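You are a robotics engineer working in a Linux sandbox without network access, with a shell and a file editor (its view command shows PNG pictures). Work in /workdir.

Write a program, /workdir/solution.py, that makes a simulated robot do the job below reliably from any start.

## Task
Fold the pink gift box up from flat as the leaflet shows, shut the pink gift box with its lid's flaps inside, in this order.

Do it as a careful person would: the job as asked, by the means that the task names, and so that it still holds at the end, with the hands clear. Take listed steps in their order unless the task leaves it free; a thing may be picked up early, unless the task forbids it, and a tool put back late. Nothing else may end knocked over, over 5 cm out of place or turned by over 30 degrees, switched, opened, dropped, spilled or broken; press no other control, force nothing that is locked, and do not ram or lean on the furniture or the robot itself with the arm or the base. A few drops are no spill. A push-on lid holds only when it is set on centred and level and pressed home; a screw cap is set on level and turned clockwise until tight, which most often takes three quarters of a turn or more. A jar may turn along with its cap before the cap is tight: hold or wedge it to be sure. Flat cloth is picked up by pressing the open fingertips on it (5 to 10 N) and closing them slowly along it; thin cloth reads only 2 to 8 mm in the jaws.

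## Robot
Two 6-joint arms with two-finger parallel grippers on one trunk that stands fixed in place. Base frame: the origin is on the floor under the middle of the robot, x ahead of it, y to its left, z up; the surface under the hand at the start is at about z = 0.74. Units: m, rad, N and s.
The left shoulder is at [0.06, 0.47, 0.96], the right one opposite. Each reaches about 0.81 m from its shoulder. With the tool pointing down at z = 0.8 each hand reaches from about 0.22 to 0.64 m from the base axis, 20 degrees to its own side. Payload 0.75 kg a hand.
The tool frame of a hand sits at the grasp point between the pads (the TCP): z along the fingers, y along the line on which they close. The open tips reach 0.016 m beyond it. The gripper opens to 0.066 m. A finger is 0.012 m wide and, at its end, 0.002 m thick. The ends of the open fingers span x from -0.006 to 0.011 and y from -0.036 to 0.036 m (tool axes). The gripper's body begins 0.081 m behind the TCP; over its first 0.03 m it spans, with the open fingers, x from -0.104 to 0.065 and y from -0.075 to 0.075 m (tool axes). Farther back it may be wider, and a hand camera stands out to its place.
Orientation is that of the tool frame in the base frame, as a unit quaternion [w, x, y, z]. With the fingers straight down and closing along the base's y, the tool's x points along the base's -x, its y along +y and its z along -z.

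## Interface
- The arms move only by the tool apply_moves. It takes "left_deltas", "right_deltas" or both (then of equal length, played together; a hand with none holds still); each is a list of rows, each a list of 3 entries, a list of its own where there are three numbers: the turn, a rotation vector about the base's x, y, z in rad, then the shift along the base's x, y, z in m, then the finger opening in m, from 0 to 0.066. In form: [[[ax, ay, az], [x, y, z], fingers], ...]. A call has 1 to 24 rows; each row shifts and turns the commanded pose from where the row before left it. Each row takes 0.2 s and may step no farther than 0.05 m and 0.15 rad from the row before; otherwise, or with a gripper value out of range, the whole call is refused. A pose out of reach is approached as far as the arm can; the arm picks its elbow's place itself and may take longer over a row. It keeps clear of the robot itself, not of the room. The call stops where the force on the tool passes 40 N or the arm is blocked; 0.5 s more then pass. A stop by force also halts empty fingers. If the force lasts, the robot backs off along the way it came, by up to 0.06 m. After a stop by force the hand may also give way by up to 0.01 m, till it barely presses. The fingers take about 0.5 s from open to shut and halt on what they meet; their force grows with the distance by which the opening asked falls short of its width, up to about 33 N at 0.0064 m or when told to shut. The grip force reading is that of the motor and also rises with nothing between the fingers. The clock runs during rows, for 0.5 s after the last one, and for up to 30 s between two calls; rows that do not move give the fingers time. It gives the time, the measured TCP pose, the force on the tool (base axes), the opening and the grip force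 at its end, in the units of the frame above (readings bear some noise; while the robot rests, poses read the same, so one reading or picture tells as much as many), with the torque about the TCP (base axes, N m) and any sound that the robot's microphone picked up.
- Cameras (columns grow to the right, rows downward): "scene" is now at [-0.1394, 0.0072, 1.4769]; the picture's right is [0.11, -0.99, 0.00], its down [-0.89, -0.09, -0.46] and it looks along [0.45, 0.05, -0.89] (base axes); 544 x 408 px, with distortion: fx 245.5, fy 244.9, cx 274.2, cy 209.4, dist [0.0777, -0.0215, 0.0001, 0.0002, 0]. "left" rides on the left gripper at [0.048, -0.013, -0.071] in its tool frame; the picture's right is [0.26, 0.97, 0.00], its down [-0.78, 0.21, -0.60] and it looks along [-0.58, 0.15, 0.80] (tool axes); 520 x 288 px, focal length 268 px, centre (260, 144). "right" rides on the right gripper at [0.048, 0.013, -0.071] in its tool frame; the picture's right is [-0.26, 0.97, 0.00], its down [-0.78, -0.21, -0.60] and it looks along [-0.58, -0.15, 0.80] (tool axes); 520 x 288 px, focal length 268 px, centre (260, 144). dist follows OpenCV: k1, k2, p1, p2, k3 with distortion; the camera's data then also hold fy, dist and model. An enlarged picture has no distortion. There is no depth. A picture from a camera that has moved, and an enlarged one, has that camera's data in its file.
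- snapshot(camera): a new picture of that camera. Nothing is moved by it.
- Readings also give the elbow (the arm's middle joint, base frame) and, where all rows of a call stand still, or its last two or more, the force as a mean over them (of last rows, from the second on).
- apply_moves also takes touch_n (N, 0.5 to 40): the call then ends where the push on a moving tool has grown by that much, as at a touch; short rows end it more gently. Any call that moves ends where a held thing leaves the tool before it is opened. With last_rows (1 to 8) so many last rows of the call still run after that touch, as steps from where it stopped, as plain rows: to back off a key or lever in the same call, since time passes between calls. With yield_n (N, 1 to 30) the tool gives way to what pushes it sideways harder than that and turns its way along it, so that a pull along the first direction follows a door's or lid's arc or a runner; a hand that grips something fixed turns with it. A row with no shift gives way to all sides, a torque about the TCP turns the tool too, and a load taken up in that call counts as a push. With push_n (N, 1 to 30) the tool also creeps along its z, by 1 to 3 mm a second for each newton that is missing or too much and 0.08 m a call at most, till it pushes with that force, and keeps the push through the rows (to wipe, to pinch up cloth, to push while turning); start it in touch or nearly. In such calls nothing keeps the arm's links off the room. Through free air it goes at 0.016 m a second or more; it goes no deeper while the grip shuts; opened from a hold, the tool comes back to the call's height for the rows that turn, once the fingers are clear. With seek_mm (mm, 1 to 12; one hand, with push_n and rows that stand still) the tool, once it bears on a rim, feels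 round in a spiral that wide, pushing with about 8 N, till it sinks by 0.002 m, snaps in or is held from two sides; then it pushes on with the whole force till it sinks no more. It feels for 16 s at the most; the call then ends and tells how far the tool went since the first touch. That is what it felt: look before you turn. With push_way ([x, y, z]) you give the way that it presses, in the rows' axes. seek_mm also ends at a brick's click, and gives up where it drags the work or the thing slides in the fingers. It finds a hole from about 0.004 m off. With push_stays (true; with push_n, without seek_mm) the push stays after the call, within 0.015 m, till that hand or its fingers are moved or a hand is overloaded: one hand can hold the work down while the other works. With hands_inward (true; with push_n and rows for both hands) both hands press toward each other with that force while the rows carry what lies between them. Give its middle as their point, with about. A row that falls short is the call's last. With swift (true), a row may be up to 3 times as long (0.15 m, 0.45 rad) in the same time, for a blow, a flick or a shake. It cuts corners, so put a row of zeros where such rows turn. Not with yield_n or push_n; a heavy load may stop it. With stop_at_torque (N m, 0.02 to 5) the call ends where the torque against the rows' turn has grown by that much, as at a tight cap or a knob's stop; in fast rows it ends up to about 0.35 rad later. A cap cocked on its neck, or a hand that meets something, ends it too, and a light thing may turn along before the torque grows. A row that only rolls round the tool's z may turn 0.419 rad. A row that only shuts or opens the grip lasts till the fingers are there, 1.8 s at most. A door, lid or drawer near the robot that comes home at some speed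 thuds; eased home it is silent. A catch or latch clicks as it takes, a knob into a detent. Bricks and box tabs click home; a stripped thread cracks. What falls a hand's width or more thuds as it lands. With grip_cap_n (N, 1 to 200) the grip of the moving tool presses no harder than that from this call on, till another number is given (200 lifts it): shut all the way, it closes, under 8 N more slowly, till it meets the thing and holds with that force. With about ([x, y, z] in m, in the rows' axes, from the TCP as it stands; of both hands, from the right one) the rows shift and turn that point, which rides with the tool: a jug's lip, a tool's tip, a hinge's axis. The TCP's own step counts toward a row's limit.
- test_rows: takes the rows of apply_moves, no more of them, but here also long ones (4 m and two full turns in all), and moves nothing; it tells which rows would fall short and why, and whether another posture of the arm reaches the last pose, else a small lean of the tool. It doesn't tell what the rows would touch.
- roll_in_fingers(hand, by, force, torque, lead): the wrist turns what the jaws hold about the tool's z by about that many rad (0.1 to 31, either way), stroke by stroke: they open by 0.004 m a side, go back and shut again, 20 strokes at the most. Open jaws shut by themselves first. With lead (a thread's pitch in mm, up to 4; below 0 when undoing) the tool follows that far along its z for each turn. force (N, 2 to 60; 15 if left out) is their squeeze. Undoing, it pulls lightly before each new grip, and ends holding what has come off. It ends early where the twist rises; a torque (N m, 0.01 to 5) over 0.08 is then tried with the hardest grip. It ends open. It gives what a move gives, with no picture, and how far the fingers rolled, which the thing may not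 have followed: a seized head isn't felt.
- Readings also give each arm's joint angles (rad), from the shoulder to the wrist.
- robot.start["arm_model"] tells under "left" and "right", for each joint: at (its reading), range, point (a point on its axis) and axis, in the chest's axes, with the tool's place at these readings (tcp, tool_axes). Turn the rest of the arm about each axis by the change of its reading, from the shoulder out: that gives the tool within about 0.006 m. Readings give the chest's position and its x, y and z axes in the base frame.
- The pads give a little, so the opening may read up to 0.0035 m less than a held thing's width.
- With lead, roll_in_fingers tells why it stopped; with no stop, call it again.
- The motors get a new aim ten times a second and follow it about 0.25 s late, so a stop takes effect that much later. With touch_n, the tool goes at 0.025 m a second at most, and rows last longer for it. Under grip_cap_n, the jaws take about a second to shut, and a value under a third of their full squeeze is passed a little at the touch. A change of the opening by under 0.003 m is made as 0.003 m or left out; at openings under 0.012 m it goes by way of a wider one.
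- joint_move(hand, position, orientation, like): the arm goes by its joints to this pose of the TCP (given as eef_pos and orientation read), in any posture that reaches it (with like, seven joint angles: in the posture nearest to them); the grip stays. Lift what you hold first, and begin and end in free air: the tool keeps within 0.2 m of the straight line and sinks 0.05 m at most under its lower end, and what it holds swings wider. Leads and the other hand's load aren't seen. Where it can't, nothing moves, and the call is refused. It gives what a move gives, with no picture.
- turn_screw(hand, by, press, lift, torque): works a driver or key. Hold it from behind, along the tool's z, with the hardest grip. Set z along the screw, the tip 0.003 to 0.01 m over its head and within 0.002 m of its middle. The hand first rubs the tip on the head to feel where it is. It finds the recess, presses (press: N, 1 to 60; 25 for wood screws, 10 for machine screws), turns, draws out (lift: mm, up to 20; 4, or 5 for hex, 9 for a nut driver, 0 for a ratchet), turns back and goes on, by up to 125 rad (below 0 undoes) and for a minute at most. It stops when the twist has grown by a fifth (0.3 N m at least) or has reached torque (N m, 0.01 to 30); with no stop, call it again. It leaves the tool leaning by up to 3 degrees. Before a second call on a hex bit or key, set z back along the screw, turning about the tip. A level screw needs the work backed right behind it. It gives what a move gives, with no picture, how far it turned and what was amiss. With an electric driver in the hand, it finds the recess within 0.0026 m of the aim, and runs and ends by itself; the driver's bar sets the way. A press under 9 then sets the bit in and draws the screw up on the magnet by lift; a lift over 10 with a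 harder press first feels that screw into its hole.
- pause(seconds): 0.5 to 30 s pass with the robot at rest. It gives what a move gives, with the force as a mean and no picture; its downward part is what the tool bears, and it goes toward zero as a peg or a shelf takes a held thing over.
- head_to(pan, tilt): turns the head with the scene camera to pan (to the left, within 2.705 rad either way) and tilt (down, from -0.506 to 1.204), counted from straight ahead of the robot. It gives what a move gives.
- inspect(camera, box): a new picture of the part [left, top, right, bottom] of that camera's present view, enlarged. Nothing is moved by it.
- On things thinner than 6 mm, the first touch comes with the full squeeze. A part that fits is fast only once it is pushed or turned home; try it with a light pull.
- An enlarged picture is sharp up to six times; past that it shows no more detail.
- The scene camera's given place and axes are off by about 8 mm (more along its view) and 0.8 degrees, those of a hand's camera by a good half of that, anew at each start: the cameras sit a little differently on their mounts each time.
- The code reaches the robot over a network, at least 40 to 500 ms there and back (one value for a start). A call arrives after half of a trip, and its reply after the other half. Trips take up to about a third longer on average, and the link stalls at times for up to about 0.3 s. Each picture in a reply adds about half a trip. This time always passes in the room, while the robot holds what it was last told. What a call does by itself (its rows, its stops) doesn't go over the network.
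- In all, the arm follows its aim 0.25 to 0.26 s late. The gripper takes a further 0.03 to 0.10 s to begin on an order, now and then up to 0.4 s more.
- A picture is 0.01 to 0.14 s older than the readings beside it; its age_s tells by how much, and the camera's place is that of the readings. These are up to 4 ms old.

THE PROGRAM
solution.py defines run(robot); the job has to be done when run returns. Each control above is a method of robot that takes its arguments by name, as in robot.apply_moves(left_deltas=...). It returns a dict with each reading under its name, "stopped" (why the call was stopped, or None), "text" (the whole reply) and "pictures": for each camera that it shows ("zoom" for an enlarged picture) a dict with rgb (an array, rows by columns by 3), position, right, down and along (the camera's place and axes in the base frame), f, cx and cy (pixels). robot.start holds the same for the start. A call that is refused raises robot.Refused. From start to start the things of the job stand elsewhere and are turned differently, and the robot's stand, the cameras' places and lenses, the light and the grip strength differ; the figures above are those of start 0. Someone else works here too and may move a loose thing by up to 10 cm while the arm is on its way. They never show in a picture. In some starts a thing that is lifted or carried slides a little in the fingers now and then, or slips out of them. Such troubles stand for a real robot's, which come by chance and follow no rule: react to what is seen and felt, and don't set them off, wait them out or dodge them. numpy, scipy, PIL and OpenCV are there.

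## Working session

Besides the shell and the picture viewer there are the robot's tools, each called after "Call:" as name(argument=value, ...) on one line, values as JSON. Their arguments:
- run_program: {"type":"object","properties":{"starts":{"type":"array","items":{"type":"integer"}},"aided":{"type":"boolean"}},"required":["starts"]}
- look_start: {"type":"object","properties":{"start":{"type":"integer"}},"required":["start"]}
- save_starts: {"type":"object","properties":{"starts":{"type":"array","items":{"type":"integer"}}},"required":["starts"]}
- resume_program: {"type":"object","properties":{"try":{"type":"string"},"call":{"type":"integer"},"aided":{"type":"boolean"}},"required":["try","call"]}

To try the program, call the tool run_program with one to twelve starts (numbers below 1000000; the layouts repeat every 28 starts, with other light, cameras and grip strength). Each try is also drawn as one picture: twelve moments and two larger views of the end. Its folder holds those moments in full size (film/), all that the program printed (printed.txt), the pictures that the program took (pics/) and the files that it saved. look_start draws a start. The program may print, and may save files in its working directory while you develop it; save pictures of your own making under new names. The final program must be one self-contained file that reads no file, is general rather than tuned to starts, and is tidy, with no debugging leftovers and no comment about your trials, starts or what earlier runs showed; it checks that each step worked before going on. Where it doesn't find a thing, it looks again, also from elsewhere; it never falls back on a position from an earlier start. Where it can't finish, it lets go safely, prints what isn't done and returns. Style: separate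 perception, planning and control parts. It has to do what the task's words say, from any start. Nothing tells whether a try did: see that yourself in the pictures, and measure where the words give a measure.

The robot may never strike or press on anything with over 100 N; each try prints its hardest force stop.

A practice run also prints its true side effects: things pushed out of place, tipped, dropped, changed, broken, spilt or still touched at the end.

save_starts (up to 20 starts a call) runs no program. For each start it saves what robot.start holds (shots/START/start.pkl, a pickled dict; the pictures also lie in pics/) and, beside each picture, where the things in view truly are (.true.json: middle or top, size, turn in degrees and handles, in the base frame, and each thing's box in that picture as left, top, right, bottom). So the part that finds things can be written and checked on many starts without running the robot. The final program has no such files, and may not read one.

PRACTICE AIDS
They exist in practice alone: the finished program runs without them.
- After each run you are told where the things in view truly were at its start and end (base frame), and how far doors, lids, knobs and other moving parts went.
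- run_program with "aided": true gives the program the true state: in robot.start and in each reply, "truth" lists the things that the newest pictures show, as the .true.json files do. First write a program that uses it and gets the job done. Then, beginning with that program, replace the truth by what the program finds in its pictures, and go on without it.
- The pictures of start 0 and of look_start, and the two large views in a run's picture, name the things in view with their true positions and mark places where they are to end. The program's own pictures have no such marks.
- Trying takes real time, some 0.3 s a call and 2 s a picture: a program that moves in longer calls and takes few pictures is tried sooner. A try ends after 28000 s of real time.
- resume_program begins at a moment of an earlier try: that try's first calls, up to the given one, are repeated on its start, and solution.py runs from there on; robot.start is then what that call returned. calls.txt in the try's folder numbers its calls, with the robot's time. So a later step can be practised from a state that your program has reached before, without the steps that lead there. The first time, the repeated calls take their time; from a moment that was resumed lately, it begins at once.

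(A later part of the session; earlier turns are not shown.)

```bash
    y, z = polar(WALL, wall) + polar(along, slope, above)
    return np.array([0, HALF_Y + y, MID + z])


PROP = np.array([0, HALF_Y + MID, 27.5])


def under_lid(y, z):
    """The upper finger of the hand behind the box at this spot, the lower one clear of the table."""
    opening = np.clip((z - 58.5) * 2 / sin(70), 0, OPEN)
    return finger_at(np.array([0, y, z]), on_edge(-90, 70), opening, UP)


def lid_prop(tilt):
    """The lower finger against the upright back wall; the less the tilt, the farther the upper one bends the lid."""
    return finger_at(PROP, on_edge(-90, tilt), OPEN, -UP)


def flap_pinch(wall, slope, flap, radius=25):
    """One fingertip on the lid close to its end, the other on the flap."""
    upper = lid_point(wall, slope, LID_LENGTH - 20)
    span = upper - lid_point(wall, slope, LID_LENGTH, 0) - np.r_[0, polar(radius, slope + flap, MID)]
    return finger_at(upper, on_edge(90, heading(span[1:])), min(length(span), OPEN), EY)


def lid_press(wall, slope, tilt=5, opening=52):
    return finger_at(lid_point(wall, slope, LID_LENGTH - 20), on_edge(90, tilt), opening, EY)


def calibration_poses(hand):
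    """Poses over the blank that tell the errors of an arm's joints apart."""
    side = SIDE[hand]
    return [Pose(np.array([x, side * y, TABLE_Z + z]), lean(-side * toward, tilt, side * roll), OPEN)
            for x, y, z, toward, tilt, roll in ((370, 170, 90, 0, 0, 0), (450, 130, 80, 0, -25, 0),
                                                (500, 70, 90, 90, 30, 0), (400, 120, 90, 90, 0, 0),
                                                (390, 20, 90, 90, 40, 0), (380, 100, 90, 90, 30, 90),
                                                (400, 30, 110, 90, 50, 180), (370, 130, 120, 90, 60, 100))]
EOF
cat > src/d_control.py <<'EOF'


# ======================================================================== control

PLAY = np.array([0.17, 0.86, 0.40, 0, 0, 0])  # by which friction holds each joint back
STIFFNESS = np.array([1050, 5240, 4010, 1050, 1750, 350])  # N mm per degree


class Arm:
    """Turns true joint angles into the robot's rows, making up for the joints' offsets, sag and friction."""

    def __init__(self, hand, reply):
        self.hand, self.offsets, self.sag, self.opening = hand, np.zeros(6), np.zeros(6), OPEN
        self.firm = self.holding = False
        self.read(reply)
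        self.start_from_rest()

    def read(self, reply):
        w, *xyz = reply[self.hand + '_orientation']
        tool = Frame(np.array(reply[self.hand + '_eef_pos']) * 1000, Rotation.from_quat([*xyz, w]).as_matrix())
        joints = np.degrees(reply[self.hand + '_joint angles'])[[0, 1, 3, 4, 5, 6]]
        self.motors = joints_for(self.hand, tool, joints * np.where([1, 0, 0, 1, 0, 1], -SIDE[self.hand], 1))
        self.width = reply[self.hand + '_gripper_width'] * 1000

    def start_from_rest(self):
        """The robot now takes the measured pose for the commanded one."""
        self.command, self.goal = self.motors, self.motors + self.offsets
        self.way, self.push, self.pushing = np.zeros(6), ZERO, ZERO

    def set_offsets(self, offsets):
        self.goal, self.offsets = self.goal + offsets - self.offsets, offsets

    def pose_at(self, joints):
        tool = tool_frame(self.hand, joints)
        return Pose(tool(TIP), tool.axes, self.opening)

    @property
    def aim(self):
        return self.pose_at(self.goal)

    @property
    def pose(self):
        return self.pose_at(self.motors + self.offsets)

    def learn_sag(self):
        self.sag = self.motors - self.command + PLAY * self.way

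    def row(self, goal, opening):
        """The turn, shift and opening that lead on to these joint angles, pushing with self.push."""
        frames = arm_frames(self.hand, goal)
        torques = [np.cross(frames[-1](TIP) - frame.origin, self.push) @ frame.axes @ axis
                   for frame, (axis, _) in zip(frames, JOINTS)]
        wanted = goal - self.offsets - self.sag + torques / STIFFNESS
        gap = wanted - self.command + PLAY * self.way
        self.way = np.where(np.abs(gap) > 0.07, np.sign(gap), self.way) * (not self.firm)
        before, self.command = tool_frame(self.hand, self.command), wanted + PLAY * self.way
        after = tool_frame(self.hand, self.command)
        self.goal, self.opening, self.pushing = goal, float(np.clip(opening, 0, OPEN)), self.push
        return to_vector(after.axes @ before.axes.T), after.origin - before.origin, self.opening


def rows_between(start, end, step, swing):
    return max(1, int(np.ceil(max(length(end.tip - start.tip) / step,
                                  length(to_vector(end.axes @ start.axes.T)) / swing) - 1e-6)))


def part_way(start, end, share):
    return Pose(start.tip + (end.tip - start.tip) * share,
                from_vector(to_vector(end.axes @ start.axes.T) * share) @ start.axes, end.opening)


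def within_limits(joints):
    if np.any(joints < LOWEST) or np.any(joints > HIGHEST):
        raise Mishap('a pose is out of reach')
    return joints


class Motion:
    """Moves the arms through poses given in the robot's base frame."""

    def __init__(self, robot):
        self.robot, self.heard = robot, ''
        self.arms = {hand: Arm(hand, robot.start) for hand in HANDS}

    def follow(self, paths, step=35, swing=6.3, lag=0, **options):
        """Straight lines through each arm's poses, in step with each other; the jaws follow so many rows late."""
        count = max(map(len, paths.values()))
        paths = {arm: [arm.aim, *path] + [path[-1]] * (count - len(path)) for arm, path in paths.items()}
        tracks = {arm: [(arm.goal, arm.opening)] for arm in paths}
        for k in range(count):
            rows = max(rows_between(path[k], path[k + 1], step, swing) for path in paths.values())
            for arm, path in paths.items():
                for row in range(1, rows + 1):
                    pose = part_way(path[k], path[k + 1], row / rows)
                    joints = within_limits(joints_for(arm.hand, pose.tool, tracks[arm][-1][0]))
                    tracks[arm].append((joints, pose.opening))
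        self.play({arm: [(track[min(k, len(track) - 1)][0], track[max(k - lag, 0)][1])
                         for k in range(1, len(track) + lag)] for arm, track in tracks.items()}, **options)

    def swing(self, goals):
        """By the joints to a pose for each arm, with the fingertips never lower than on the straight way."""
        ends = {arm: within_limits(joints_for(arm.hand, pose.tool)) for arm, pose in goals.items()}
        rows = max(max(int(np.abs(ends[arm] - arm.goal).max() / 7), rows_between(arm.aim, pose, 35, 6.3))
                   for arm, pose in goals.items())
        tracks = {arm: [] for arm in goals}
        for arm, goal in goals.items():
            for share in np.linspace(0, 1, rows + 1)[1:]:
                joints = arm.goal + (ends[arm] - arm.goal) * share
                pose = arm.pose_at(joints)
                dip = max(part_way(arm.aim, goal, share).tip[2] - pose.tip[2], 0)
                tracks[arm].append((joints_for(arm.hand, pose.raised(dip).tool, joints), goal.opening))
        self.play(tracks, dwell=1, free=True)

    def play(self, tracks, dwell=0, free=False):
        """Send tracks of joint angles and openings, then dwell for some rows. free: they end in free air."""
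        moved, count = list(tracks), max(map(len, tracks.values()))
        for arm in self.arms.values():
            if arm not in tracks and np.any(arm.push != arm.pushing):
                tracks[arm] = [(arm.goal, arm.opening)] * count
        pending, stops = [{arm: track[min(k, count - 1)] for arm, track in tracks.items()}
                          for k in range(count + dwell)], 0
        while pending:
            done, stopped = self.send(pending[:18])
            pending, stops = pending[done:], stops + bool(stopped)
            if any(arm.holding and arm.width < 0.7 for arm in tracks):
                raise Mishap('the card slipped out of the fingers')
            if stopped and ('left the tool' not in stopped or stops > 6):
                raise Mishap('a move was stopped: ' + stopped)
        if free:
            for arm in moved:
                arm.learn_sag()

    def send(self, steps):
        """Send steps as rows; gives how many of them were done, and why the robot stopped, if it did."""
        rows, owners = {arm.hand + '_deltas': [] for arm in steps[0]}, []
        for k, step in enumerate(steps):
            moves = {arm.hand + '_deltas': arm.row(*target) for arm, target in step.items()}
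            parts = int(max(max(length(spin) / 8.4, length(shift) / 49) for spin, shift, _ in moves.values())) + 1
            owners += [k] * parts
            for name, (spin, shift, opening) in moves.items():
                rows[name] += [[np.radians(spin / parts).tolist(), (shift / parts / 1000).tolist(), opening / 1000]] * parts
        for first in range(0, len(owners), 24):
            reply = self.robot.apply_moves(**{name: part[first:first + 24] for name, part in rows.items()})
            self.heard += reply['text']
            for arm in self.arms.values():
                arm.read(reply)
            if reply['stopped']:
                for arm in steps[0]:
                    push = arm.push
                    arm.start_from_rest()
                    arm.push = push
                row = re.search(r'stopped in row (\d+)', reply['text'])
                return owners[min(first + (int(row.group(1)) if row else 1), len(owners)) - 1], reply['stopped']
        return len(steps), None
EOF
cat > src/e_job.py <<'EOF'


# ======================================================================== handling the box

class Bench:
    """What is known of the box, and the looks and moves that all steps are made of.

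    Poses and forces are given in the box's axes, hands as LID or FRONT.
    """

    def __init__(self, robot):
        self.eyes, self.motion = Eyes(robot), Motion(robot)
        self.arms = {LID: self.motion.arms[LEFT], FRONT: self.motion.arms[RIGHT]}
        self.place, self.folds = Frame((400, 0, TABLE_Z)), dict(FLAT)
        self.doubtful, self.edge = [], None

    # ---- looking

    def find_blank(self):
        for pan, aside in ((0, 330), (0, 420), (20, 420), (-20, 420)):
            self.motion.swing({arm: Pose(np.array([370, SIDE[hand] * aside, TABLE_Z + 200]), DOWN, OPEN)
                               for hand, arm in self.motion.arms.items()})
            self.eyes.turn_head(pan)
            try:
                rough = find_blank(self.eyes.scene(np.array([440, 600 * sin(pan), TABLE_Z]), 480))
            except Mishap:
                continue
            if rough.share > 0.45:
                return rough.place
        raise Mishap('the flat box is not in sight')

    def calibrate(self):
        """Find the blank, and learn from views of it where the hands and cameras truly are."""
        self.place = self.find_blank()
        before = fit_blank(self.eyes.box(self.place, FLAT), self.place, (12, 8, 5, 3, 3))
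        shots = {hand: [] for hand in HANDS}
        for hand, arm in self.motion.arms.items():
            aside = arm.aim
            for pose in calibration_poses(hand):
                self.motion.swing({arm: pose})
                shots[hand].append((self.eyes.hand(arm), arm.motors))
            self.motion.swing({arm: aside})
        scene = self.eyes.box(self.place, FLAT)
        if sighting([scene], [before.place], FLAT).share < 0.8 * before.share:
            raise Mishap('the box has been moved')
        true = calibrate(scene, shots, self.place)
        if true.share < 0.6:
            raise Mishap('the views of the box do not agree')
        scene.camera = scene.camera @ true.head
        self.edge = table_edge(scene, true.place.origin[2])
        self.place, self.eyes.head, self.eyes.mounts = true.place, true.head, true.mounts
        for hand, arm in self.motion.arms.items():
            arm.set_offsets(true.offsets[hand])
            self.arms[SIDE[hand] * self.place.handedness] = arm

    def track(self):
        """Follow the box with the head's camera; gives the view in which it was found."""
        view = self.eyes.box(self.place, self.folds)
        seen = locate(view, self.place, self.folds)
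        if seen.share < 0.5:
            wide = self.eyes.box(self.place, self.folds, margin=190)
            other = self.eyes.box(locate(wide, self.place, self.folds, anywhere=True).place, self.folds)
            seen, view = max((seen, view), (locate(other, self.place, self.folds, anywhere=True), other),
                             key=lambda option: option[0].share)
        if seen.share < 0.25:
            raise Mishap('the box is not in sight')
        self.place = seen.place
        return view

    def make_sure_of_place(self):
        before = self.place
        self.track()
        if max(length(self.place(EY * y) - before(EY * y)) for y in (-100, 200)) > 20:
            raise Mishap('the box has moved')

    def read_creases(self, hands):
        views = [self.track()] + [self.eyes.hand(self.arms[hand]) for hand in hands]
        seen = read_creases(views, self.place, self.folds, self.doubtful)
        if seen.share < 0.35:
            raise Mishap('the box does not look as it should')
        self.place, self.folds = seen.place, seen.folds

    def survey(self):
        """With both hands clear and their cameras on the box, read its place and its creases."""
        shape = Shape(self.folds)
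        names = self.doubtful or ['base']
        focus = shape.points[np.isin([panel.name for panel in PANELS], names)[MARK_PANEL]].mean(0)[1]
        self.travel({hand: self.lookout(hand, focus) for hand in self.arms})
        self.read_creases(self.arms)
        self.doubtful = []

    def lookout(self, hand, focus):
        """A pose beside the box from which the hand's camera sees it round this Y."""
        side = SIDE[self.arms[hand].hand]
        y = side * np.clip(side * self.place(EY * focus)[1] + 220, 120, 360)
        pose = Pose(np.array([380, y, self.place.origin[2] + max(self.ceiling(), 150)]), lean(-90 * side, 10), OPEN)
        return pose.carried(self.place.inverse())

    def expect(self, changes):
        """Note what these creases should now be at, and that they have to be read again."""
        self.folds = {**self.folds, **changes}
        self.doubtful = [name for name in self.folds if name in changes or name in self.doubtful]

    # ---- moving

    def ceiling(self):
        return Shape(self.folds).points[:, 2].max() + 28

    def aim(self, hand):
        return self.arms[hand].aim.carried(self.place.inverse())

    def pose(self, hand):
        return self.arms[hand].pose.carried(self.place.inverse())

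    def choose(self, hand, options, plan):
        return first_in_reach(self.arms[hand].hand, self.place, options, plan)

    def together(self, paths, **options):
        self.motion.follow({self.arms[hand]: [pose.carried(self.place) for pose in path]
                            for hand, path in paths.items()}, **options)

    def go(self, hand, *poses, **options):
        self.together({hand: poses or [self.aim(hand)]}, **options)

    def push(self, hand, force):
        """From the next move on, the hand bears on what it touches with this force."""
        self.arms[hand].push = self.place.axes @ force

    def travel(self, goals):
        """Through free air, above the box, to a pose for each hand."""
        ceiling = self.ceiling()

        def clear(pose):
            return pose.raised(max(ceiling - pose.tip[2], 0))

        low = {hand: [clear(self.aim(hand))] for hand in goals if self.aim(hand).tip[2] < ceiling - 8}
        if low:
            self.together(low, free=True)
        self.motion.swing({self.arms[hand]: clear(pose).carried(self.place) for hand, pose in goals.items()})

    def come(self, hand, pose, above=12):
        """Down to a pose from above, after a last look at where the box is."""
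        self.travel({hand: pose.raised(50)})
        self.make_sure_of_place()
        self.go(hand, pose.raised(above), free=True, dwell=1)
        self.go(hand, pose, step=8)

    def pressing_pose(self, hand, x, y, tilt, *motions):
        def plan(axes):
            pose = resting_on(np.array([x, y, CARD]), axes)
            return [pose.raised(70), pose] + [pose.carried(motion) for motion in motions]

        return plan(self.choose(hand, leans(-90 * hand, tilt), plan))[1]

    def hold_down(self, hand, pose, force=13):
        self.come(hand, pose, above=15)
        self.push(hand, -UP * force)
        self.go(hand)

    def ease_off(self, *hands):
        for hand in hands:
            self.push(hand, ZERO)
        self.together({hand: [self.pose(hand).raised(18), self.pose(hand).raised(65)] for hand in hands}, free=True)

    def stand_back(self, hand, focus):
        self.travel({hand: self.lookout(hand, focus)})

    def shut_on_card(self, hand, *poses):
        self.go(hand, *poses, dwell=3)
        if not 0.7 < self.arms[hand].width < 12:
            raise Mishap('the fingers missed the card')
        self.arms[hand].holding = True

    def let_go(self, hand, opening=36):
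        self.arms[hand].holding = False
        pose = self.aim(hand).opened(opening)
        self.go(hand, pose, dwell=2)
        self.go(hand, pose.shifted(-pose.axes[:, 2] * 30), pose.shifted(-pose.axes[:, 2] * 30).raised(25), free=True)

    def grip_from_above(self, hand, crease, angle, radius=18):
        """Take a panel that stands about upright."""
        grip = crease.grip(angle, radius=radius)
        self.come(hand, grip.opened(50), above=crease.width - radius + 10)
        self.shut_on_card(hand, grip.opened(25), grip)

    def retreat(self):
        """Let go of everything and draw both hands back along their fingers."""
        for hand, arm in self.arms.items():
            opening = max(arm.opening, 30) if arm.holding else arm.opening
            arm.holding = arm.firm = False
            self.push(hand, ZERO)
            pose = self.pose(hand).opened(opening)
            if pose.tip[2] < self.ceiling():
                self.go(hand, pose, dwell=2)
                self.go(hand, pose.shifted(-pose.axes[:, 2] * 50), step=20, free=True)

    # ---- bringing the box to where a step is done

    def station(self, inward, y):
        """The box square to the table, its middle so far in from the table's edge."""
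        side = self.place.handedness
        return Frame((self.edge + inward, side * y, self.place.origin[2]), np.diag([1, side, 1]))

    def is_at(self, goal, slack=1.0):
        off = goal.inverse() @ self.place
        return max(abs(off.origin[0]) / 4, abs(off.origin[1]) / 12, abs(off.yaw) / 2.5) < slack

    def bring(self, inward, y, slack=1.5):
        goal = self.station(inward, y)
        for _ in range(3):
            if self.is_at(goal, slack):
                return
            if self.folds['near side'] > 55:
                self.carry(goal)
            else:
                self.drag(goal)
            self.track()
        if not self.is_at(goal, 2 * slack):
            raise Mishap('the box could not be brought into place')

    def steer(self, hands, goal, lift, **options):
        """Move the hands, and the box with them, until the camera sees it at the goal."""
        for _ in range(4):
            motion = self.place.inverse() @ goal
            self.together({hand: [self.aim(hand).raised(lift), self.aim(hand).carried(motion).raised(lift),
                                  self.aim(hand).carried(motion)] for hand in hands}, swing=4, dwell=1, **options)
            self.place = goal
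            self.track()
            if self.is_at(goal):
                break

    def drag(self, goal):
        """Slide the flat card under the fingertips of both hands."""
        poses = {}
        for hand, y in ((LID, 170), (FRONT, -50)):
            x = np.clip(self.edge + 50 - self.place(EY * y)[0], -40, 60)
            poses[hand] = self.pressing_pose(hand, x, y, 22, self.place.inverse() @ goal)
        self.travel({hand: pose.raised(50) for hand, pose in poses.items()})
        self.make_sure_of_place()
        self.together({hand: [pose.raised(15)] for hand, pose in poses.items()}, free=True, dwell=1)
        self.together({hand: [pose] for hand, pose in poses.items()}, step=6)
        for hand in poses:
            self.push(hand, -UP * 10)
        self.steer(poses, goal, 0, step=12)
        self.together({hand: [self.pose(hand)] for hand in poses}, step=12)
        self.ease_off(*poses)

    def carry(self, goal):
        """Take the box by its near side wall and set it down at the goal."""
        angle, motion = np.clip(self.folds['near side'], 70, 90), self.place.inverse() @ goal
        spot = np.array([-HALF_X, 20, 0])
        hand = LID if (self.place(spot)[1] + goal(spot)[1]) * goal.handedness > 0 else FRONT
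        crease = self.choose(hand, side_crease(NEAR, spot[1], hand).slants(), lambda option: [
            option.grip(angle).raised(55), option.grip(angle), option.grip(angle).carried(motion),
            option.grip(angle).carried(motion).raised(55)])
        self.grip_from_above(hand, crease, angle)
        self.steer([hand], goal, 3, step=20, free=True)
        self.let_go(hand)
        self.stand_back(hand, 0)


# ======================================================================== the steps of the job

Pair = namedtuple('Pair', 'crease middle apart at_edge inside')
SIDES = Pair(side_crease, 0, 50, (100, 5), (70, 55))
WINGS = Pair(wing_crease, 203, 27, (88, -195), (66, -160))


class Job(Bench):
    """The leaflet's steps. Card springs back, so each panel is bent well past where it has to stay."""

    def __init__(self, robot):
        super().__init__(robot)
        self.locked = False

    def take(self, hand, crease, holder):
        """Get a panel into the jaws and upright; while it is scooped up, the other hand holds the card at holder."""
        start = self.folds[crease.name]
        self.expect({crease.name: start})
        if start > 58:
            self.grip_from_above(hand, crease, start)
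        else:
            beside, rising, closing = scoop_way(crease, max(start, 0))
            self.hold_down(-hand, self.pressing_pose(-hand, *holder, 30))
            self.come(hand, beside)
            self.go(hand, rising[0].shifted(crease.out), step=6)
            self.push(hand, -crease.out * 4)
            self.push(-hand, crease.out * 2.4 - UP * 13)
            self.go(hand, *rising, step=7)
            self.push(hand, -crease.out * 2)
            self.shut_on_card(hand, *closing)
            self.push(hand, ZERO)
            self.push(-hand, -UP * 13)
        self.go(hand, crease.grip(90))
        if start <= 58:
            self.ease_off(-hand)

    def bend(self, hand, crease, top):
        """Bend the gripped panel over, and let it go where it will come to rest."""
        rest = 0.65 * (top - 18.5)
        self.go(hand, *[crease.grip(angle).raised(2) for angle in np.linspace(90, top, 4)[1:]], dwell=8)
        self.go(hand, *[crease.grip(angle).raised(1) for angle in np.linspace(top, rest + 4, 4)[1:]])
        self.expect({crease.name: rest})
        self.let_go(hand)

    def pair_crease(self, pair, flank, extra=lambda crease: []):
        """The hand that folds the near or far panel of a pair, and where it works."""
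        def plan(crease):
            beside, rising, _ = scoop_way(crease, np.clip(self.folds[crease.name], 0, 58))
            return [beside.raised(50), *rising[::3], *map(crease.grip, (90, 105, 120, 135)), *extra(crease)]

        return flank, self.choose(flank, pair.crease(flank, pair.middle + flank * pair.apart, flank).slants(), plan)

    def start_pair(self, pair):
        """Lift the near panel at the table's edge, crack the far crease by hoisting it, and fold the near one."""
        self.bring(*pair.at_edge)
        hand, near = self.pair_crease(pair, NEAR, lambda crease: hoist_way(crease, 56))
        far = pair.crease(FAR, pair.middle + 0.8 * pair.apart, -hand)
        self.take(hand, near, (15, pair.middle + pair.apart))
        self.folds[near.name] = 90
        self.hold_down(-hand, self.pressing_pose(-hand, *far.at((0.6 * far.width, 0))[:2], 30), 12)
        self.expect({far.name: 24})
        way = hoist_way(near, 56)
        self.go(hand, *way[1:], step=20, dwell=8)
        self.push(-hand, ZERO)
        pose = self.pose(-hand)
        self.go(-hand, pose.shifted((5, 0, 20)), pose.shifted((10, 30, 80)), free=True)
        self.stand_back(-hand, pair.middle)
        self.go(hand, *way[-2::-1], step=20)
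        self.bend(hand, near, 135)

    def fold_up(self, pair, flank):
        flat = flank == NEAR and self.folds[pair.crease(flank, 0, flank).name] < 20
        self.bring(*(pair.at_edge if flank == NEAR else pair.inside), slack=1.5 if flat else 3)
        hand, crease = self.pair_crease(pair, flank)
        self.take(hand, crease, (-15 * flank, pair.middle - flank * pair.apart))
        self.stand_back(-hand, pair.middle)
        self.bend(hand, crease, 135)

    def fold_ear(self, flank, end):
        self.bring(70, 48 * end, slack=3)
        name = f'{FLANKS[flank]} {ENDS[end]} ear'
        start = self.folds[name]
        angles = np.linspace(start, 155, 9)
        flip = self.choose(end, (-1, 1), lambda option: [ear_grip(flank, end, start, option).raised(50)] + [
            ear_grip(flank, end, angle, option) for angle in angles])
        grip = ear_grip(flank, end, start, flip)
        top = unfold(self.folds)[name]((flank * 124, end * (EAR_Y + 34), MID))
        aside = (top - grip.tip) * [1, 1, 0]
        self.hold_down(-end, self.pressing_pose(-end, 0, -end * 145, 25))
        self.expect({name: start})
        self.come(end, grip.opened(50).shifted(aside), above=32)
        self.shut_on_card(end, grip.opened(25).shifted(aside / 2), grip)
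        self.go(end, *[ear_grip(flank, end, angle, flip).raised(4) for angle in angles], swing=7.5, dwell=8)
        self.go(end, *[ear_grip(flank, end, angle, flip).raised(2) for angle in (130, 105, 85)], swing=8)
        self.expect({name: 84})
        self.let_go(end, 30)
        self.ease_off(-end)

    def roll_front(self):
        """Raise the front wall, roll the inner wall over the ears and squeeze it home."""
        self.bring(70, -42, slack=3)
        crease = front_crease(-15)
        side = self.choose(LID, side_crease(NEAR, 30, LID).slants(),
                           lambda option: [option.grip(90).raised(65), option.grip(90)])
        self.grip_from_above(LID, side, self.folds[side.name])
        self.go(LID, side.grip(90))

        def lifted(height):
            return side.grip(90).shifted((2 * HALF_X - np.sqrt(4 * HALF_X ** 2 - height ** 2), 0, height))

        start = self.folds['front wall']
        self.expect({'front wall': start, 'wall top': self.folds['wall top'], 'inner wall': self.folds['inner wall']})
        self.come(FRONT, crease.inner_finger((110, 14), -52))
        self.go(LID, lifted(32), lifted(65), step=20)
        self.go(FRONT, crease.inner_finger((73, 14), -52), step=15)
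        self.together({FRONT: [crease.inner_finger((71, 29), -52), crease.inner_finger((66, 41), -50)],
                       LID: [lifted(39), lifted(0)]}, step=12)
        self.go(FRONT, *[crease.inner_finger(polar(73, angle), tilt)
                         for angle, tilt in ((45, -50), (60, -45), (75, -40), (90, -35))], step=15)
        self.go(FRONT, *[crease.inner_finger((-3, 44) + polar(30, angle, MID), tilt, opening) for angle, tilt, opening
                         in ((115, -30, 20), (140, -25, 45), (160, -25, 55), (180, -25, 55))], step=12)
        self.go(FRONT, *[roll_over(crease, (6.8, WALL) + polar(radius, -angle, -MID), tilt, gap)
                         for angle, radius, tilt, gap in ((25, 31, -22, 8), (40, 31, -18, 4), (55, 30, -12, 2),
                                                          (70, 26, -5, 0), (85, 21, 0, 0))], step=4, swing=2.5, dwell=2)
        squeeze = self.aim(FRONT).opened(0)
        self.go(FRONT, squeeze, dwell=3)
        for tilt in (-12, 6, -12, 0) if self.arms[FRONT].width > 12 else ():
            self.go(FRONT, squeeze._replace(axes=crease.axes(tilt)), swing=2.5, dwell=1)
        self.expect({'front wall': 90, 'wall top': 80, 'inner wall': 100, 'near side': 90, 'far side': 90,
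                     'near front ear': 90, 'far front ear': 90})
        self.doubtful = ['front wall', 'wall top', 'inner wall']
        self.let_go(LID)
        self.let_go(FRONT)

    def wall_top(self, x, roll):
        return resting_on(np.array([x, -HALF_Y + 8, WALL + CARD]), lean(90, 50, roll), overlap=12)

    def press_tabs(self):
        """Press on the wall's top until the tabs click into their slots."""
        self.motion.heard = ''
        self.hold_down(FRONT, self.wall_top(0, 0).raised(2))
        for force in (20, 27, 33):
            self.push(FRONT, -UP * force)
            self.go(FRONT, dwell=3)
            if 'click' in self.motion.heard:
                break
        self.expect({'front wall': 90, 'wall top': 90, 'inner wall': 90})
        self.ease_off(FRONT)
        self.locked = 'click' in self.motion.heard

    def flatten_wing(self, flank):
        """Clamp a wing down on the lid, so that it stays past upright and will clear the side wall."""
        self.bring(*WINGS.inside, slack=3)
        hand, angles = flank, np.linspace(75, 178, 12)
        crease = self.choose(hand, wing_crease(flank, WINGS.middle, hand).slants(),
                             lambda option: [option.clamp(72).raised(50), *map(option.clamp, angles)])
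        ready = finger_at(crease.at((-42, MID)), crease.clamp(72).axes, OPEN, -crease.out)
        self.expect({crease.name: self.folds[crease.name]})
        self.come(hand, ready, above=25)
        self.arms[hand].firm = True
        self.push(hand, -UP * 22)
        self.go(hand, ready, dwell=1)
        self.go(hand, *map(crease.clamp, angles), lag=1, swing=4, dwell=8)
        self.push(hand, -UP * 12)
        self.go(hand, *[crease.clamp(angle).raised(1) for angle in np.linspace(178, 88, 8)], lag=2, swing=8)
        self.arms[hand].firm = False
        self.push(hand, ZERO)
        self.go(hand, ready.shifted(crease.out * 3).raised(8), step=10, lag=2)
        self.go(hand, ready.raised(55), free=True)
        self.expect({crease.name: 96})

    def fold_flap(self):
        """The flap keeps much of its spring: that is what holds the lid shut."""
        self.bring(36, -90)
        self.take(LID, FLAP_CREASE, (15, 180))
        self.stand_back(FRONT, 150)
        self.bend(LID, FLAP_CREASE, 120)

    def raise_back(self):
        """Tip the tray over onto its back wall, while the lid lies on the table, and set it down again."""
        self.bring(62, 78, slack=3)
        crease = front_crease(-25, -EAR_Y)
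        way = [crease.grip(90, radius=16).carried(Frame.about(np.array([0, HALF_Y, MID]), -EX, angle)).raised(angle / 22)
               for angle in np.linspace(0, 94, 10)]
        self.grip_from_above(LID, crease, 90, radius=16)
        self.expect({'back wall': 36, 'lid': 4})
        self.go(LID, *way[1:], step=25, dwell=15)
        self.go(LID, *way[-2::-1], step=30)
        self.let_go(LID, 40)

    def swing_lid_over(self):
        """From behind, push the back wall upright and bend the lid over until its flap hangs above the front wall."""
        end = lid_point(self.folds['back wall'], self.folds['back wall'] + self.folds['lid'], LID_LENGTH)
        low = min(end[2] - 20, 95)
        self.hold_down(FRONT, self.wall_top(0, 180))
        self.travel({LID: under_lid(270, low)})
        self.make_sure_of_place()
        self.go(LID, under_lid(265, low), free=True, dwell=1)
        self.expect({'back wall': 90, 'lid': 66, 'flap': self.folds['flap']})
        self.go(LID, *[under_lid(y, z) for y, z in ((205, low), (170, 115), (125, 115), (95, 98))], step=15)
        self.push(LID, -EY * 2)
        self.go(LID, under_lid(78, 90), lid_prop(70), step=6)
        self.push(LID, -EY * 3)
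        self.push(FRONT, EY * 2 - UP * 13)
        self.go(LID, lid_prop(50), lid_prop(39), swing=3, dwell=1)
        self.push(LID, ZERO)
        self.push(FRONT, -UP * 13)
        self.go(LID)
        self.push(FRONT, ZERO)
        pose = self.pose(FRONT)
        self.go(FRONT, pose.shifted((0, -5, 8)), pose.shifted((0, -65, 15)), free=True)
        self.stand_back(FRONT, 0)
        self.read_creases([FRONT])

    def tuck_flap(self):
        """Pinch the flap past square, lower it inside the front wall and press the lid home."""
        wall, flap = self.folds['back wall'], self.folds['flap']
        slope = wall + self.folds['lid']
        if not 140 < slope < 168:
            raise Mishap('the lid does not stand over the box')
        self.come(FRONT, flap_pinch(wall, slope, flap - 22, 38), above=15)
        slope = max(slope, 156)
        self.go(FRONT, flap_pinch(wall, slope, flap, 29), lag=1, step=8)
        for angle, force in ((85, 3), (108, 5)):
            self.push(LID, -EY * force)
            self.push(FRONT, EY * force)
            self.go(FRONT, flap_pinch(wall, slope, (angle + flap) / 2), flap_pinch(wall, slope, angle),
                    lag=1, swing=3.5, dwell=1)
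            flap = angle
        self.go(FRONT, flap_pinch(wall, 169, flap - 2), step=5, dwell=1)
        self.push(LID, ZERO)
        self.push(FRONT, ZERO)
        self.go(FRONT, lid_press(wall, 170, 22, 34), lid_press(wall, 171, 10, 44), lid_press(wall, 172), lag=1, dwell=1)
        self.go(FRONT, lid_press(wall, 181), step=4, dwell=5)
        self.expect({'back wall': 88, 'lid': 92, 'flap': 88})
        pose = self.pose(LID)
        self.go(LID, pose.shifted((0, 15, 15)), pose.shifted((0, 60, 80)), free=True)
        self.go(FRONT, lid_press(wall, 181).raised(20), step=4)

    def shut_lid(self):
        self.bring(62, 78, slack=3)
        self.swing_lid_over()
        self.tuck_flap()

    def next_step(self):
        """What is to be done next, by the state of the box: its name, method and arguments."""
        folds = self.folds
        if self.edge is None:
            return 'finding the box', self.calibrate, ()
        if not self.locked:
            if min(folds['front wall'], folds['wall top'] + 20, folds['inner wall']) > 78:
                return 'pressing the tabs home', self.press_tabs, ()
            if folds['far side'] < 14:
                return 'raising the sides', self.start_pair, (SIDES,)
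            for flank, which in FLANKS.items():
                if folds[which + ' side'] < 62:
                    return f'raising the {which} side', self.fold_up, (SIDES, flank)
            for end in (LID, FRONT):
                for flank in (FAR, NEAR):
                    name = f'{FLANKS[flank]} {ENDS[end]} ear'
                    if folds[name] < 66:
                        return 'turning in the ' + name, self.fold_ear, (flank, end)
            return 'rolling the front wall in', self.roll_front, ()
        if folds['back wall'] < 25:
            if folds['far wing'] < 14:
                return 'raising the wings', self.start_pair, (WINGS,)
            for flank, which in FLANKS.items():
                if folds[which + ' wing'] < 60:
                    return f'raising the {which} wing', self.fold_up, (WINGS, flank)
            for flank, which in FLANKS.items():
                if folds[which + ' wing'] < 88:
                    return f'setting the {which} wing', self.flatten_wing, (flank,)
            if folds['flap'] < 50:
                return "raising the lid's flap", self.fold_flap, ()
            return 'raising the back wall', self.raise_back, ()
        if folds['back wall'] + folds['lid'] < 176:
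            return 'shutting the lid', self.shut_lid, ()
        return None

    def work(self):
        tries, unsure = {}, False
        while True:
            name, method, arguments = ('looking at the box', self.survey, ()) if unsure else self.next_step() or (None,) * 3
            if name is None:
                print('Done: the box is folded up and its lid is shut.')
                return
            tries[name] = tries.get(name, 0) + 1
            if tries[name] > 4:
                print(f'Not done: {name}, and all that comes after it.')
                return
            try:
                method(*arguments)
                tries['looking at the box'] = 0 if unsure else tries.get('looking at the box', 0)
                unsure = not unsure
            except Mishap as mishap:
                print(f'While {name}: {mishap}.')
                self.retreat()
                unsure = self.edge is not None


def run(robot):
    Job(robot).work()
EOF
python3 dev/w1.py | cut -c1-150
```

```text
[(0, [-0.0001, 0.0001, 0.96], 0.1), (3, [0.0002, -0.0001, 0.9599], 0.1), (6, [0.0002, -0.0001, 0.9598], 0.3), (9, [0.0001, -0.0, 0.9599], 0.1), (12, [
0 true (471.0 2.0 740.0 -1.4) scene (461.4 -11.7 740.0 0.0) 284 0.78 t 2.8 [16, 16]
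   (469.6 -3.3 739.8 -1.9) [-1.8 -0.1  0.3  3.2 -1.5 -2. ] [-0.3 -0.1  0.3 -1.6  2.  -0.8] [-1.8 -0.1  4.4] [-7.7  2.4 -5.7] [ 0.6 -0.2  1. ] 0.80 t 6
   (470.1 -3.0 739.6 -1.9) [-1.7 -0.1  0.3  3.2 -1.6 -1.9] [-0.3  0.   0.2 -1.6  2.  -0.8] [-1.8 -0.3  4.4] [-7.7  2.2 -5.3] [ 0.6 -0.2  1. ] 0.79 t 3
   (469.8 -3.5 739.9 -2.0) [-1.8 -0.1  0.2  3.3 -1.5 -2.3] [-0.3 -0.2  0.3 -1.6  2.  -0.8] [-1.4 -0.   4.6] [-7.7  2.3 -5.6] [ 0.6 -0.1  1. ] 0.80 t 3
   edge 318.51873290089605
1 true (488.0 -23.0 740.0 10.9) scene (480.7 -6.8 740.0 12.0) 311 0.84 t 2.3 [16, 16]
   (486.2 -19.8 739.9 11.6) [ 1.  -0.1  0.3 -1.3  2.3 -0.7] [ 0.6 -0.3  0.4 -0.7 -0.8 -3.1] [-0.5 -3.9 -4.5] [4.1 7.9 4. ] [0.8 0.5 0.4] 0.83 t 6.4
   (486.4 -20.1 740.2 11.5) [ 1.  -0.1  0.2 -1.2  2.3 -0.6] [ 0.6 -0.3  0.5 -0.7 -0.8 -3. ] [-0.4 -4.3 -4.1] [4.  7.6 3.9] [0.8 0.6 0.4] 0.84 t 3.7
   (486.0 -19.4 739.5 11.5) [ 1.  -0.2  0.5 -1.2  2.1 -1.2] [ 0.7 -0.2  0.4 -0.6 -0.8 -3. ] [-0.1 -4.4 -4. ] [3.6 8.1 4.1] [0.7 0.5 0.4] 0.81 t 4.7
   edge 316.33227162814825
5 true (480.0 -45.0 740.0 -2.4) scene (483.5 -51.1 740.0 -3.0) 299 0.83 t 2.7 [16, 16]
   (487.7 -53.0 739.5 -3.0) [ 0.1  0.   0.  -2.1 -3.8  0.2] [-0.3 -0.2  0.4 -1.9 -1.  -3.7] [  3.1   1.3 -10.3] [-0.7 -2.2 -0.2] [0.1 0.  0.4] 0.90 t 
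   (488.0 -53.6 739.6 -3.0) [ 0.1  0.  -0.1 -2.1 -3.8  0. ] [-0.3 -0.3  0.6 -2.  -1.1 -3.6] [ 3.   1.3 -9.8] [-0.  -2.4 -0.1] [0.1 0.  0.4] 0.89 t 3.4
   (487.5 -51.8 739.8 -3.0) [ 0.2 -0.1  0.2 -2.1 -3.8  0.2] [-0.2 -0.1  0.2 -1.9 -0.9 -3.5] [  3.3   1.5 -10.5] [-1.7 -2.2 -0.5] [ 0.1 -0.   0.4] 0.88
   edge 327.69661829360416
```

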